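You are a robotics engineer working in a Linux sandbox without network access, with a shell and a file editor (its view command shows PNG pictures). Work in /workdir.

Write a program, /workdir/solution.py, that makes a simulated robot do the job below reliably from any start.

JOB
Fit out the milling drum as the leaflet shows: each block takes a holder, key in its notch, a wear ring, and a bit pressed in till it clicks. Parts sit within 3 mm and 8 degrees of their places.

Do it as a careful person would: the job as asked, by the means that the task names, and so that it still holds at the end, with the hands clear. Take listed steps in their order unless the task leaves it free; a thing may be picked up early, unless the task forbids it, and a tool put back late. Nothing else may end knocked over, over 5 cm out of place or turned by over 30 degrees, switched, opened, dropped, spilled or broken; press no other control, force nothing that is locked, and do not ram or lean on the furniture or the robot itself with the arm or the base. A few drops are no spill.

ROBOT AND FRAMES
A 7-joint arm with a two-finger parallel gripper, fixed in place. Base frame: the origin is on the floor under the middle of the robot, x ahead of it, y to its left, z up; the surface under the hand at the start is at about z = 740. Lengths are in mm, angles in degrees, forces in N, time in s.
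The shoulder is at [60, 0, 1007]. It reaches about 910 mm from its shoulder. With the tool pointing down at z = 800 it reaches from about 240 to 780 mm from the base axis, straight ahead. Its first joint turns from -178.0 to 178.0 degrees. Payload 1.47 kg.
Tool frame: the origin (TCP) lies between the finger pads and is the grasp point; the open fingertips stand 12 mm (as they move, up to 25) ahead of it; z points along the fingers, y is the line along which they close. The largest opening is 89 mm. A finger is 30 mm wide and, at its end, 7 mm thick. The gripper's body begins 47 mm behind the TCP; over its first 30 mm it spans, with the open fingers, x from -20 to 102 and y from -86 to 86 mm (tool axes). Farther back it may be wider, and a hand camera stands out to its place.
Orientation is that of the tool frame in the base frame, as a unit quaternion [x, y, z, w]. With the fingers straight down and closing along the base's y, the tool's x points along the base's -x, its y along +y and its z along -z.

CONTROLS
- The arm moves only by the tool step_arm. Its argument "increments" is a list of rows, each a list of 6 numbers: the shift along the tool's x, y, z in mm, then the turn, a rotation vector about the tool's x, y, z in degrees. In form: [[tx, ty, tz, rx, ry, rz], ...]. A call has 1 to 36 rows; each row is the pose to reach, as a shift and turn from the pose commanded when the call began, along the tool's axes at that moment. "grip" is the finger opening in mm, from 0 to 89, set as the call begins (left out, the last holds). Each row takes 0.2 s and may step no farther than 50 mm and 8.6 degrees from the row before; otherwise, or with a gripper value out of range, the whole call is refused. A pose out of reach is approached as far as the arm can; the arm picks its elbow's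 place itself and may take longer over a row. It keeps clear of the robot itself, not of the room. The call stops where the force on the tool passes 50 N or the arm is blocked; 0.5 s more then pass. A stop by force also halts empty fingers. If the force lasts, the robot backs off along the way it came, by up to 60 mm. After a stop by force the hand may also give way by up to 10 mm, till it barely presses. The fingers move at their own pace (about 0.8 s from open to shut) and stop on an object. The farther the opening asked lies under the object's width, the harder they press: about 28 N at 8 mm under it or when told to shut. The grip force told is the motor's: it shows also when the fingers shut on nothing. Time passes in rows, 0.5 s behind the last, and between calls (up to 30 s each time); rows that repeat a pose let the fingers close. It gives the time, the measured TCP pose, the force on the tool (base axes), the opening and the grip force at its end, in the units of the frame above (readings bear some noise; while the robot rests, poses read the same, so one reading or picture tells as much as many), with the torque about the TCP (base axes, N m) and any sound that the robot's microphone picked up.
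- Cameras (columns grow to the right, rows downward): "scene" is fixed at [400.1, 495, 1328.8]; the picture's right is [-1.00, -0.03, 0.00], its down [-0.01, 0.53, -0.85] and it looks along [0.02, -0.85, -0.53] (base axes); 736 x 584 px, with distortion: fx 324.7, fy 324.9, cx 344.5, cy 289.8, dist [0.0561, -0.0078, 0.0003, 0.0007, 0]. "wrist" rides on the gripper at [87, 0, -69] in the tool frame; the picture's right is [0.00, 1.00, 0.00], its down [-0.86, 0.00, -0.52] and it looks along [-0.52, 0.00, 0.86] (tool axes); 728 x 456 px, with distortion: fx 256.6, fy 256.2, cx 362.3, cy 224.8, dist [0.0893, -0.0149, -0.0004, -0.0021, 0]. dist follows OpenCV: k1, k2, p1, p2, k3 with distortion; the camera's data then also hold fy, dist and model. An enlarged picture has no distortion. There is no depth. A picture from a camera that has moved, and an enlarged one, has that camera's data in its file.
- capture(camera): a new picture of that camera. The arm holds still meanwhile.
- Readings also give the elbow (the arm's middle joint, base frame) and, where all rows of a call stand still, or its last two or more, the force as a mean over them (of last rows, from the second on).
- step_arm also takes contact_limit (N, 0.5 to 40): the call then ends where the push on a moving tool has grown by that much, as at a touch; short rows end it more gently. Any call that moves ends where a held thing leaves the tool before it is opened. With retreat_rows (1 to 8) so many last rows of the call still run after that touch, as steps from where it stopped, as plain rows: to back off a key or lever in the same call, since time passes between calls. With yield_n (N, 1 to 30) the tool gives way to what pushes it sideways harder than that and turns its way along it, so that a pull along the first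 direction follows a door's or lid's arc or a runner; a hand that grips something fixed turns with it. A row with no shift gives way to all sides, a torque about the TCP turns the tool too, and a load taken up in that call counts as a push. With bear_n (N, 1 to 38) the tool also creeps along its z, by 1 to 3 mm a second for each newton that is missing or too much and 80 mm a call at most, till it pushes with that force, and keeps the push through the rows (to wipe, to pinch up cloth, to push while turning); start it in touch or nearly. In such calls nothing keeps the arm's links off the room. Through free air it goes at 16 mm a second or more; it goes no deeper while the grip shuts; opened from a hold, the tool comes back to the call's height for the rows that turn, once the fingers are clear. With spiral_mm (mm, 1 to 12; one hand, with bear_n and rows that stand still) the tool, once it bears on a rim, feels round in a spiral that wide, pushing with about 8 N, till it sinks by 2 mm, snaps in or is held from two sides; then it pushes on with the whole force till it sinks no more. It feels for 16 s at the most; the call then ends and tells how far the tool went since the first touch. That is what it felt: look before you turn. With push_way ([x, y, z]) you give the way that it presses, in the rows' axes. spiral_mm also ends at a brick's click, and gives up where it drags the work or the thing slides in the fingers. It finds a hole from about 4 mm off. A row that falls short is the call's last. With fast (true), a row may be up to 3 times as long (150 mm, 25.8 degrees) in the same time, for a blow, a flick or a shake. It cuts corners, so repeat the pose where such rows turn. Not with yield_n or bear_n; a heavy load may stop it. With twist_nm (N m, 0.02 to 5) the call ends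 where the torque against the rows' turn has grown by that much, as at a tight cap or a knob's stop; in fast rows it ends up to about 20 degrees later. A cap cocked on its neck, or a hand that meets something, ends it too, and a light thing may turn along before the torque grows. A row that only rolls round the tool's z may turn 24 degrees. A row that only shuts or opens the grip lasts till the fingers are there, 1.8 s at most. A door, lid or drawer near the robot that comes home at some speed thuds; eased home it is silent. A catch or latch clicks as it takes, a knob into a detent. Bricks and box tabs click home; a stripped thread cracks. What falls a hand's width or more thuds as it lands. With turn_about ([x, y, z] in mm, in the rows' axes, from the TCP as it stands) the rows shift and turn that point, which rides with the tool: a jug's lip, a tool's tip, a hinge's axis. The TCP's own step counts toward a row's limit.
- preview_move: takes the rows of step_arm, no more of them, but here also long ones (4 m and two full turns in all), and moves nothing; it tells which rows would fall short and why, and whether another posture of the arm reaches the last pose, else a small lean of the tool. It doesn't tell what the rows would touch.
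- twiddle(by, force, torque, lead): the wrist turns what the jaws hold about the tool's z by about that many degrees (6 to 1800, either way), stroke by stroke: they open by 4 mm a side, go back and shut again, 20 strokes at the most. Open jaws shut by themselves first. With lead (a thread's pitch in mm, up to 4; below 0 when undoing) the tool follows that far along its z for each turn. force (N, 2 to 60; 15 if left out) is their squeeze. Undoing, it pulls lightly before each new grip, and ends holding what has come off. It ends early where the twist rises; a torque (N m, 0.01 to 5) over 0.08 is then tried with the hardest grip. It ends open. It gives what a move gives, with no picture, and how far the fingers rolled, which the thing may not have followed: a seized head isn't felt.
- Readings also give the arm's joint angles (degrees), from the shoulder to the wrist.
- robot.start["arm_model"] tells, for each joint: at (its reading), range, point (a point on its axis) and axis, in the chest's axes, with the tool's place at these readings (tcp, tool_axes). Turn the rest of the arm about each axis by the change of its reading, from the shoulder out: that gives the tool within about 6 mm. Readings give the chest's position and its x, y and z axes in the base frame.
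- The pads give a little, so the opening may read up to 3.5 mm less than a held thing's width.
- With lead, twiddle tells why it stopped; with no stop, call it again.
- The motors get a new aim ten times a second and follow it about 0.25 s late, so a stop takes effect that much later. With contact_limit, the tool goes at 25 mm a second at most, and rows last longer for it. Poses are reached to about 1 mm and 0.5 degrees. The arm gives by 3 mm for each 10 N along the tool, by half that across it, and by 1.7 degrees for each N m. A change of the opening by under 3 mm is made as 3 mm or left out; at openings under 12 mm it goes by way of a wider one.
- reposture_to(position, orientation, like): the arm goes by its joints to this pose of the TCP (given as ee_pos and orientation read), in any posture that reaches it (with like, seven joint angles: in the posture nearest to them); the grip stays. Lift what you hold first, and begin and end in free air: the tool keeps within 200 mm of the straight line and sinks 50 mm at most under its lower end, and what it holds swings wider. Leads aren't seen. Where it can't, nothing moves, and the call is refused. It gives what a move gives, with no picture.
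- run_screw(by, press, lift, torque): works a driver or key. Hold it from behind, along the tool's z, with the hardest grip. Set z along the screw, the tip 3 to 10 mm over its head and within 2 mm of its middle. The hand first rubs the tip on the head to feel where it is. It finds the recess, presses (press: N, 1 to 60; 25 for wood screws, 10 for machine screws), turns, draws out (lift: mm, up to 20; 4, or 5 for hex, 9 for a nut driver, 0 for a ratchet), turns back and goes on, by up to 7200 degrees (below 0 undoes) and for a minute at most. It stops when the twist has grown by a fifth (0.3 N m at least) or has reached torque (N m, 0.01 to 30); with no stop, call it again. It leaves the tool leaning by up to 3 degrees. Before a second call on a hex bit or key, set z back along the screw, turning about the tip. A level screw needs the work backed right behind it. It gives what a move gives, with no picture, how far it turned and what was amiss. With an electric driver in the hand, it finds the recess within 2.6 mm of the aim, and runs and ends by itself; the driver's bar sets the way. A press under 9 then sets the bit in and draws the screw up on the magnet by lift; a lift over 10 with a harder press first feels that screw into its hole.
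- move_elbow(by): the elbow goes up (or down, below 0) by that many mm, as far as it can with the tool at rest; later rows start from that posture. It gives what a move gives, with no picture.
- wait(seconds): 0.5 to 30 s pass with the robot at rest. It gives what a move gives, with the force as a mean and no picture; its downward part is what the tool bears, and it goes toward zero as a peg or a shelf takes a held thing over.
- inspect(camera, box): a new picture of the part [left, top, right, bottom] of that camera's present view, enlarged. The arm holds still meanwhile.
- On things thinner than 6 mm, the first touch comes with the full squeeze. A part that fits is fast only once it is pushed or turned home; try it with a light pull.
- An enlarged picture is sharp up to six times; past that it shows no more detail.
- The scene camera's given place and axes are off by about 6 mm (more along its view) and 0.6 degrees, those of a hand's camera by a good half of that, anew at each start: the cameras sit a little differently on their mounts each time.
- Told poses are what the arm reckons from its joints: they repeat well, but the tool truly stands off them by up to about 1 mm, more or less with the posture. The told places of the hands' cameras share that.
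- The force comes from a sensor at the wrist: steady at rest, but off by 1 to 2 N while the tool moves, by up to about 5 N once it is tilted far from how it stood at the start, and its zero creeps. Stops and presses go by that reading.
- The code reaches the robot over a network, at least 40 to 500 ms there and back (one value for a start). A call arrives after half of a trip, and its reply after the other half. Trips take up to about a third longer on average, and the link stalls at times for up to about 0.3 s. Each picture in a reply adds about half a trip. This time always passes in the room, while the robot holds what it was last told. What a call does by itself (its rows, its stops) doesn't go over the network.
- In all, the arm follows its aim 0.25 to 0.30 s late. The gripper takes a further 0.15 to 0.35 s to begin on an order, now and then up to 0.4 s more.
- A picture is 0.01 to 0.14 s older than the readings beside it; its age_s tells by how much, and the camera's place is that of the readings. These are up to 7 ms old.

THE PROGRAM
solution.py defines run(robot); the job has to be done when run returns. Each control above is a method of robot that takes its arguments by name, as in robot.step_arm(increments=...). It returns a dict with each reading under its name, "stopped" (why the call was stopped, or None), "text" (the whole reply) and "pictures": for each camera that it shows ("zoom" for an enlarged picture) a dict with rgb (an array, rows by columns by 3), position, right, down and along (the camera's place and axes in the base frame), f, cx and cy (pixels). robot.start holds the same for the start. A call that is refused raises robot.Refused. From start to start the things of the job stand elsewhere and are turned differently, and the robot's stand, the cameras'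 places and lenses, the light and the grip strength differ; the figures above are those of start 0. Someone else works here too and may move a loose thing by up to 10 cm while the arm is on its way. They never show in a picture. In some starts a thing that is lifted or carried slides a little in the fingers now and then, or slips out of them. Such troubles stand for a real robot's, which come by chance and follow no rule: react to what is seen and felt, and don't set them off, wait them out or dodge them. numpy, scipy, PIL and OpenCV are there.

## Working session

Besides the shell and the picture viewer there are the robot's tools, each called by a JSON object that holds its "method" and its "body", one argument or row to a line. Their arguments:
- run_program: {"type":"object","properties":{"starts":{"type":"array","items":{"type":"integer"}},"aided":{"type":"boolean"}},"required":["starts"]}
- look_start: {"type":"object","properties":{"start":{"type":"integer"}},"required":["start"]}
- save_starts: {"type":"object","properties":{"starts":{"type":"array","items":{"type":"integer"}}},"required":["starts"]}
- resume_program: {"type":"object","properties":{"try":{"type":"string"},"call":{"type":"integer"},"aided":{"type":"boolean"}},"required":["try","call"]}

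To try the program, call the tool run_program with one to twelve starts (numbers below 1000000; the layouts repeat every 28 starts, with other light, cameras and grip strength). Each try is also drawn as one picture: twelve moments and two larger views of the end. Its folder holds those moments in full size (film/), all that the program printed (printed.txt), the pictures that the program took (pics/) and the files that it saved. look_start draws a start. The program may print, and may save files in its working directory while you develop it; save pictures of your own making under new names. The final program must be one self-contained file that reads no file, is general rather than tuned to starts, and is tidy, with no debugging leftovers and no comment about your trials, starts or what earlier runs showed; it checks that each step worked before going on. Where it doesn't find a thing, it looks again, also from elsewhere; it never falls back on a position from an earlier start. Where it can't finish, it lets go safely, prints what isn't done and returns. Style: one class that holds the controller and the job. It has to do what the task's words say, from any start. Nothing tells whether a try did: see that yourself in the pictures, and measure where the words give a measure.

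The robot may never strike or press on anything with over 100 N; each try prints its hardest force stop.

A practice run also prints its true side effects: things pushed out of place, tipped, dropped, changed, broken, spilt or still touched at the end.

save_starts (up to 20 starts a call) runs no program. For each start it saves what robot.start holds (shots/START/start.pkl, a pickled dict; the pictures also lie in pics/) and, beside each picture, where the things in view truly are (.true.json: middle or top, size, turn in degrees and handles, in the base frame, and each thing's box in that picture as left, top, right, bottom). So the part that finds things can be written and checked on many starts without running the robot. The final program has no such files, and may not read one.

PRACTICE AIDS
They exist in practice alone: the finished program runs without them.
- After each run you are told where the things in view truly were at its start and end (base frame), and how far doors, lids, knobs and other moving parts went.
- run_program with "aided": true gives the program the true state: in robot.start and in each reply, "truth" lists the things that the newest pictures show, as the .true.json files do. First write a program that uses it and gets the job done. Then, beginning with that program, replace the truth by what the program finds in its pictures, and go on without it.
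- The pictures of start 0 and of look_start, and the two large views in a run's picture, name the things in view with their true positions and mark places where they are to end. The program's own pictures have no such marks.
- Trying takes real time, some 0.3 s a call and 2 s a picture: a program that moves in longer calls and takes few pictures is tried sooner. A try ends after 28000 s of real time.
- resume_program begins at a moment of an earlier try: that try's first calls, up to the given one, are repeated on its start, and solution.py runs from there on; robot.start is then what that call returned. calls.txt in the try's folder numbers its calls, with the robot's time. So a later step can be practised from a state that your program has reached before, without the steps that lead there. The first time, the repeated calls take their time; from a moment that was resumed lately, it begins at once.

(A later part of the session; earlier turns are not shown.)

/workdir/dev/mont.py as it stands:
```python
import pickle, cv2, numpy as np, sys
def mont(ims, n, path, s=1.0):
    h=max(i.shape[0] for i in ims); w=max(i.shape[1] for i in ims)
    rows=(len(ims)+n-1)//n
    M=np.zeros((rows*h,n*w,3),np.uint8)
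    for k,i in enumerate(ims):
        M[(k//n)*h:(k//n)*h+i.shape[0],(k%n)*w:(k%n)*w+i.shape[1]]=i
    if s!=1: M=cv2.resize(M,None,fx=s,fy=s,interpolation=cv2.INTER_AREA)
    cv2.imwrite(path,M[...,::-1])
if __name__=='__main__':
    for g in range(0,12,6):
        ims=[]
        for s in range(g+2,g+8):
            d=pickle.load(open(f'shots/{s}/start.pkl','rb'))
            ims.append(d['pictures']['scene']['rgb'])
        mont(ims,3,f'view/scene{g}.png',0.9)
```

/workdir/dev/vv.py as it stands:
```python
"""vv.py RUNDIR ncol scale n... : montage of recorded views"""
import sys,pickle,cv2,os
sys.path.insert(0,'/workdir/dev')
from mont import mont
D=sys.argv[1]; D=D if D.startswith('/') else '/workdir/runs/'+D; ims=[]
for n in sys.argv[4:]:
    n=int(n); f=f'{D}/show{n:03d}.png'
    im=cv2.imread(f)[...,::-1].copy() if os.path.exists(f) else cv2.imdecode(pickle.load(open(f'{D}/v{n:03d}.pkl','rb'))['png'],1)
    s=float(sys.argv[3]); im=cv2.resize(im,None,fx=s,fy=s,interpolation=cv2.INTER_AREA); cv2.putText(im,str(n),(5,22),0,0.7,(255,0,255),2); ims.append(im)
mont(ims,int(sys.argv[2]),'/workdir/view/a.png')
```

```bash
cd /workdir; grep -h "slipped" runs/040_*/log.txt | cut -c1-120; grep -n "bit slipped" -B8 -A40 runs/040_start122/log.txt | grep -v "refit \(holder\|ring\)\|seated" | cut -c1-170 | head -60
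```

```text
[234 v56] !!! the ring slipped out of the fingers [ -73. -304.   84.]
[509 v108] !!! the bit slipped out of the fingers [-118. -303.   64.]
[303 v67] !!! the ring slipped out of the fingers [ -52. -330.   84.]
[592 v157] !!! the bit slipped out of the fingers [ -45. -435.  297.]
[632 v168] !!! the bit slipped out of the fingers [  11. -402.   89.]
[250 v63] !!! the ring slipped out of the fingers [ -43. -355.   86.]
[348 v85] !!! the bit slipped out of the fingers [ 146. -113.  174.]
[330 v79] !!! the ring slipped out of the fingers [ 139. -154.   58.]
[475 v105] !!! the bit slipped out of the fingers [-125.  -14.  110.]
237-== state 459 bit 2 t=774
238-[466 v104] refit bit 0.83 [-0.3  0.1  0.3][ 0.1  0.2 -0. ]
239-== state 466 bit 2 t=792
240-[466 v104] plan fit bit at [400.  98. 759.] tilt 89 cost 7.6 pitch 60 w38 goal [581. 140. 877.] 0.9
241-[472 v105] refit bit 0.81 [ 0.2 -0.   0.2][0.1 0.  0. ]
242-[473 v105] down [-0.2  0.6  0.5][-0.   0.2 -0.1] None
243-[474 v105] grip 37.50 38.00 [2.7, -1.9, 0.9]
244-[475] STOP stopped in row 6: the held thing left the tool; the commanded pose is now the measured one
245:[475 v105] !!! the bit slipped out of the fingers [-125.  -14.  110.]
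246-[485 v109] try bit 0.75 [475.  93. 761.]
247-[485 v109] found [0, 0, 0]
248-== state 485 bit 2 t=828
249-[492 v111] seat 0.87 [-0.1 -0.1  0.1][-0. -0. -0.] 66
250-[492 v111] check ring 3 0.84 [ 0.8 -0.3 -0.4] 0.39
251-[492 v111] seat 0.89 [-0.   0.1 -0.1][-0. -0. -0.] 86
252-[492 v111] check ring 2 0.84 [ 0.7  0.2 -0.3] 0.29
253-[502 v113] seat 0.84 [ 0.3  0.1 -0.3][-0. -0. -0.] 80
254-[502 v113] check bit 1 0.76 [ 0.4 -0.2 -0.4] 0.33
255-[502 v113] seat 0.85 [ 0.4  0.3 -0.5][-0. -0. -0.] 73
256-[502 v113] check bit 0 0.76 [ 0.2 -0.7 -0.1] 0.84
257-[510 v115] refit bit 0.84 [-0.4 -0.1 -0.1][-0.  0. -0.]
258-== state 510 bit 2 t=870
259-[510 v115] plan fit bit at [406.   3. 759.] tilt 89 cost 9.0 pitch -60 w38 goal [581. 140. 877.] 0.9
260-[516 v116] refit bit 0.80 [0.5 0.2 0.1][-0.  0. -0.]
261-[517 v116] down [ 0.4 -1.   0.4][-0.2 -0.1 -0.3] None
262-[518 v116] grip 38.10 38.00 [2.5, -2.0, 0.5]
263-[519 v116] lift 38.10 [2.2, -1.9, -2.9] None [21. 21. 30.]
264-[519 v116] carry [[-143.0, -132.0, 67.0], [-143.0, -132.0, 129.0], [-128.0, -
265-[523 v116] climbed [-0.4  0.1  0. ][-0.1 -0.5 -0.3] [6.0, -0.0, -6.0, 0.0, 1.0, 0.0, -1.0]
266-[524 v117] in hand 0.83 [-1.9  0.3  4.6][0.1 0.5 0. ]
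267-[526 v118] in hand 0.81 [-0.9  0.1 -3.2][-0.  -0.4  0. ]
268-[526 v118] seat 0.82 [-0.1  0.3 -0. ][-0. -0.  0.] 71
269-[528 v118] in [ 0.4  0.3 22.8][ 0.1  0.1 -0.2] [2.7, -2.9, -1.5]
270-[529 v118] push [ 0.8 -0.1 10.5][-1.1 -1.1  0.7] 11.37 [-3.0, -3.9, 9.4] False
271-[532 v119] refit bit 0.82 [ 0.1 -0.3 -0. ][ 0.1 -0.   0. ]
272-== state 532 bit 2 t=915
273-[538 v119] bear 0.00 12.92 [ 0.54 -0.13  0.29] [0. 0. 0.] 
274-[539 v119] bear -0.14 10.45 [ 0.2  -0.61  0.11] [0.04 0.1  0.02] 
275-[540 v119] bear 0.08 7.88 [-0.43  0.39 -0.23] [ 0.44 -0.1   0.23] 
276-[541 v119] bear 1.65 6.87 [ 0.15 -0.14  0.08] [ 0.08 -0.2   0.04] 
277-[542 v119] bear 7.43 6.54 [-1.18  0.44 -0.63] [-1.61 -0.18 -0.86] 
278-[543 v119] bear 9.09 5.51 [-1.06 -0.37 -0.56] [-0.43 -0.08 -0.23] 
279-[544 v119] bear 9.23 3.56 [-0.43  0.32 -0.23] [-0.67 -0.08 -0.35] 
280-[545] heard snap
281-[545 v119] bear 9.27 0.53 [0.07 0.29 0.04] [-0.35 -0.08 -0.19] snap
282-[546 v119] bear 10.71 -0.22 [0.52 0.19 0.28] [-0.68 -0.97 -0.36] 
283-[547 v119] press 0.00 ['', '', '', '', '', '', '', 'snap', '', ''] [-0.5, 0.7, -1.8] [ 1.1  0.5 -0. ][-0.  -0.3 -0.1] [  0.44  -1.19 -10.43]
284-== state 548 bit 3 t=939
285-[556 v121] refit bit 0.80 [-0.3 -0.3  0.2][-0.  0.  0.]
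```

```bash
cd /workdir; python3 dev/vv.py 040_start117 4 0.52 42 49 50 51 58 61 63 70 75 82 87 95; cp view/a.png view/b.png; sed -n 134,160p runs/040_start117/log.txt | cut -c1-150;  sed -n 284,300p runs/040_start122/log.txt | cut -c1-150; python3 dev/vv.py 040_start122 3 0.6 105 106 109 120 121 122
```

```text
== state 322 holder 3 t=710
[333 v90] refit holder 0.13 [ 0.8 -0.2 -0.5][ 0.2 -2.   0. ]
[333 v90] second thoughts 0.31 [ 15.2 -11.1  -1.8][  33.    -9.8 -164.2]
[333 v90] !!! the holder isn't where it was [-250.  375.   77.]
[343 v94] try holder 0.66 [359. 842. 762.]
[343 v94] found [0, 0, 0]
== state 343 holder 3 t=767
[355 v97] refit holder 0.69 [-0.3  0.1 -0.7][-0.1  0.3  0. ]
[357 v98] refit holder 0.64 [-0.  0.  0.][-0. -0. -0.]
[357 v98] key 54.37 0.00
[357 v98] refit holder 0.76 [0.1 0.2 0. ][ 0.1 -0.1  0.7]
== state 357 holder 3 t=806
[357 v98] !!! found no way to take a holder [-165.  399.   86.]
[366 v102] try holder 0.65 [359. 842. 761.]
[366 v102] found [0, 0, 0]
== state 366 holder 3 t=838
[378 v105] refit holder 0.71 [-0.2 -0.8 -0.8][-0.4  0.2  0. ]
[380 v106] refit holder 0.66 [ 0. -0. -0.][0. 0. 0.]
[380 v106] key 53.68 0.00
[380 v106] refit holder 0.78 [ 0.2  0.2 -0.1][ 0.1 -0.1  1.3]
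== state 380 holder 3 t=878
[380 v106] !!! found no way to take a holder [-164.  399.   85.]
[389 v110] try holder 0.65 [359. 842. 761.]
[389 v110] found [0, 0, 0]
== state 389 holder 3 t=904
[401 v113] refit holder 0.71 [-0.2 -0.4 -0.6][-0.3  0.3  0. ]
[403 v114] refit holder 0.66 [ 0. -0. -0.][0. 0. 0.]
== state 548 bit 3 t=939
[556 v121] refit bit 0.80 [-0.3 -0.3  0.2][-0.  0.  0.]
== state 556 bit 3 t=959
[556 v121] !!! found no way to take a bit [-203.   42.  118.]
[565 v125] try bit 0.77 [475.  93. 760.]
[565 v125] found [0, 0, 0]
== state 565 bit 3 t=977
[573 v127] refit bit 0.79 [-0.4 -0.1  0.1][ 0. -0.  0.]
== state 573 bit 3 t=997
[573 v127] !!! found no way to take a bit [-204.   43.  117.]
[582 v131] try bit 0.77 [475.  93. 761.]
[582 v131] found [0, 0, 0]
== state 582 bit 3 t=1016
[590 v133] refit bit 0.76 [-0.6 -0.4  0.1][-0.2  0.3 -0. ]
== state 590 bit 3 t=1037
[590 v133] !!! found no way to take a bit [-203.   43.  117.]
[599 v137] try bit 0.75 [475.  93. 761.]
```

View /workdir/view/b.png

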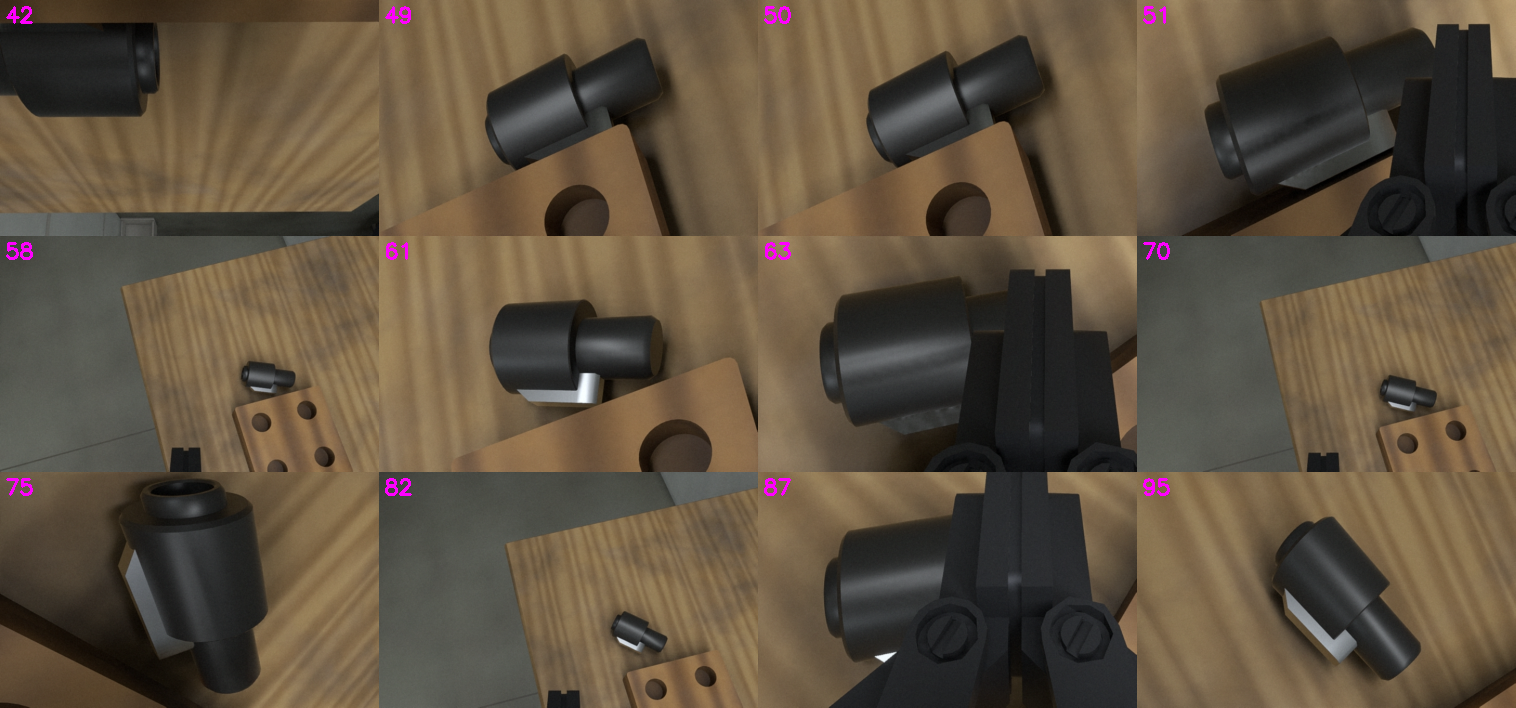

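View /workdir/view/a.png

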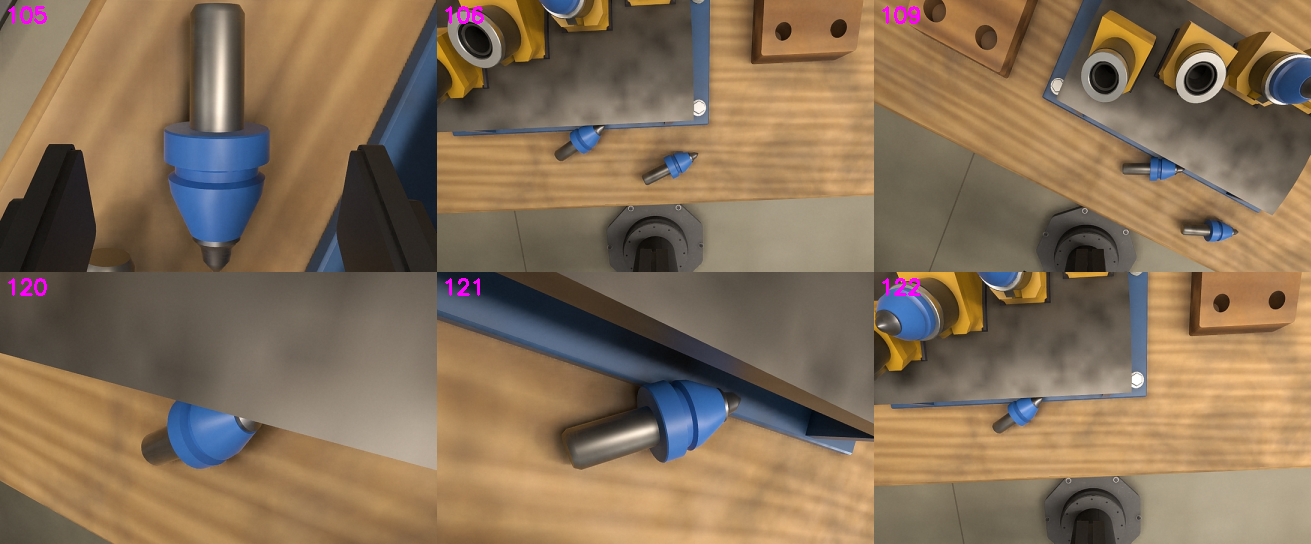

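```bash
cd /workdir/dev; ls; wc -l p[0-9]_*.py
```

```text
__pycache__
build.sh
cache
core.py
cover.py
dbg.py
e1.py
e2.py
ed.py
fit0.py
fit15.py
fitdrum.py
fitparts.py
grid.py
lib.py
m.py
mk.py
mont.py
off.py
old039
p1_base.py
p2_arm.py
p3_cam.py
p4_move.py
p5_find.py
p6_plan.py
p7_hand.py
p8_job.py
res.sh
s.py
t1.py
t10.py
t11.py
t12.py
t13.py
t14.py
t15.py
t16.py
t17.py
t18.py
t19.py
t2.py
t20.py
t21.py
t22.py
t23.py
t24.py
t25.py
t26.py
t27.py
t28.py
t29.py
t3.py
t30.py
t31.py
t32.py
t33.py
t34.py
t35.py
t36.py
t37.py
t38.py
t39.py
t4.py
t40.py
t41.py
t42.py
t5.py
t50.py
t51.py
t52.py
t53.py
t54.py
t55.py
t6.py
t60.py
t61.py
t62.py
t63.py
t64.py
t7.py
t8.py
t9.py
top.py
tri.py
vv.py
x15.npy
x_drum.npy
   353 p1_base.py
   151 p2_arm.py
   180 p3_cam.py
   270 p4_move.py
   392 p5_find.py
   313 p6_plan.py
   458 p7_hand.py
   183 p8_job.py
  2300 total
```

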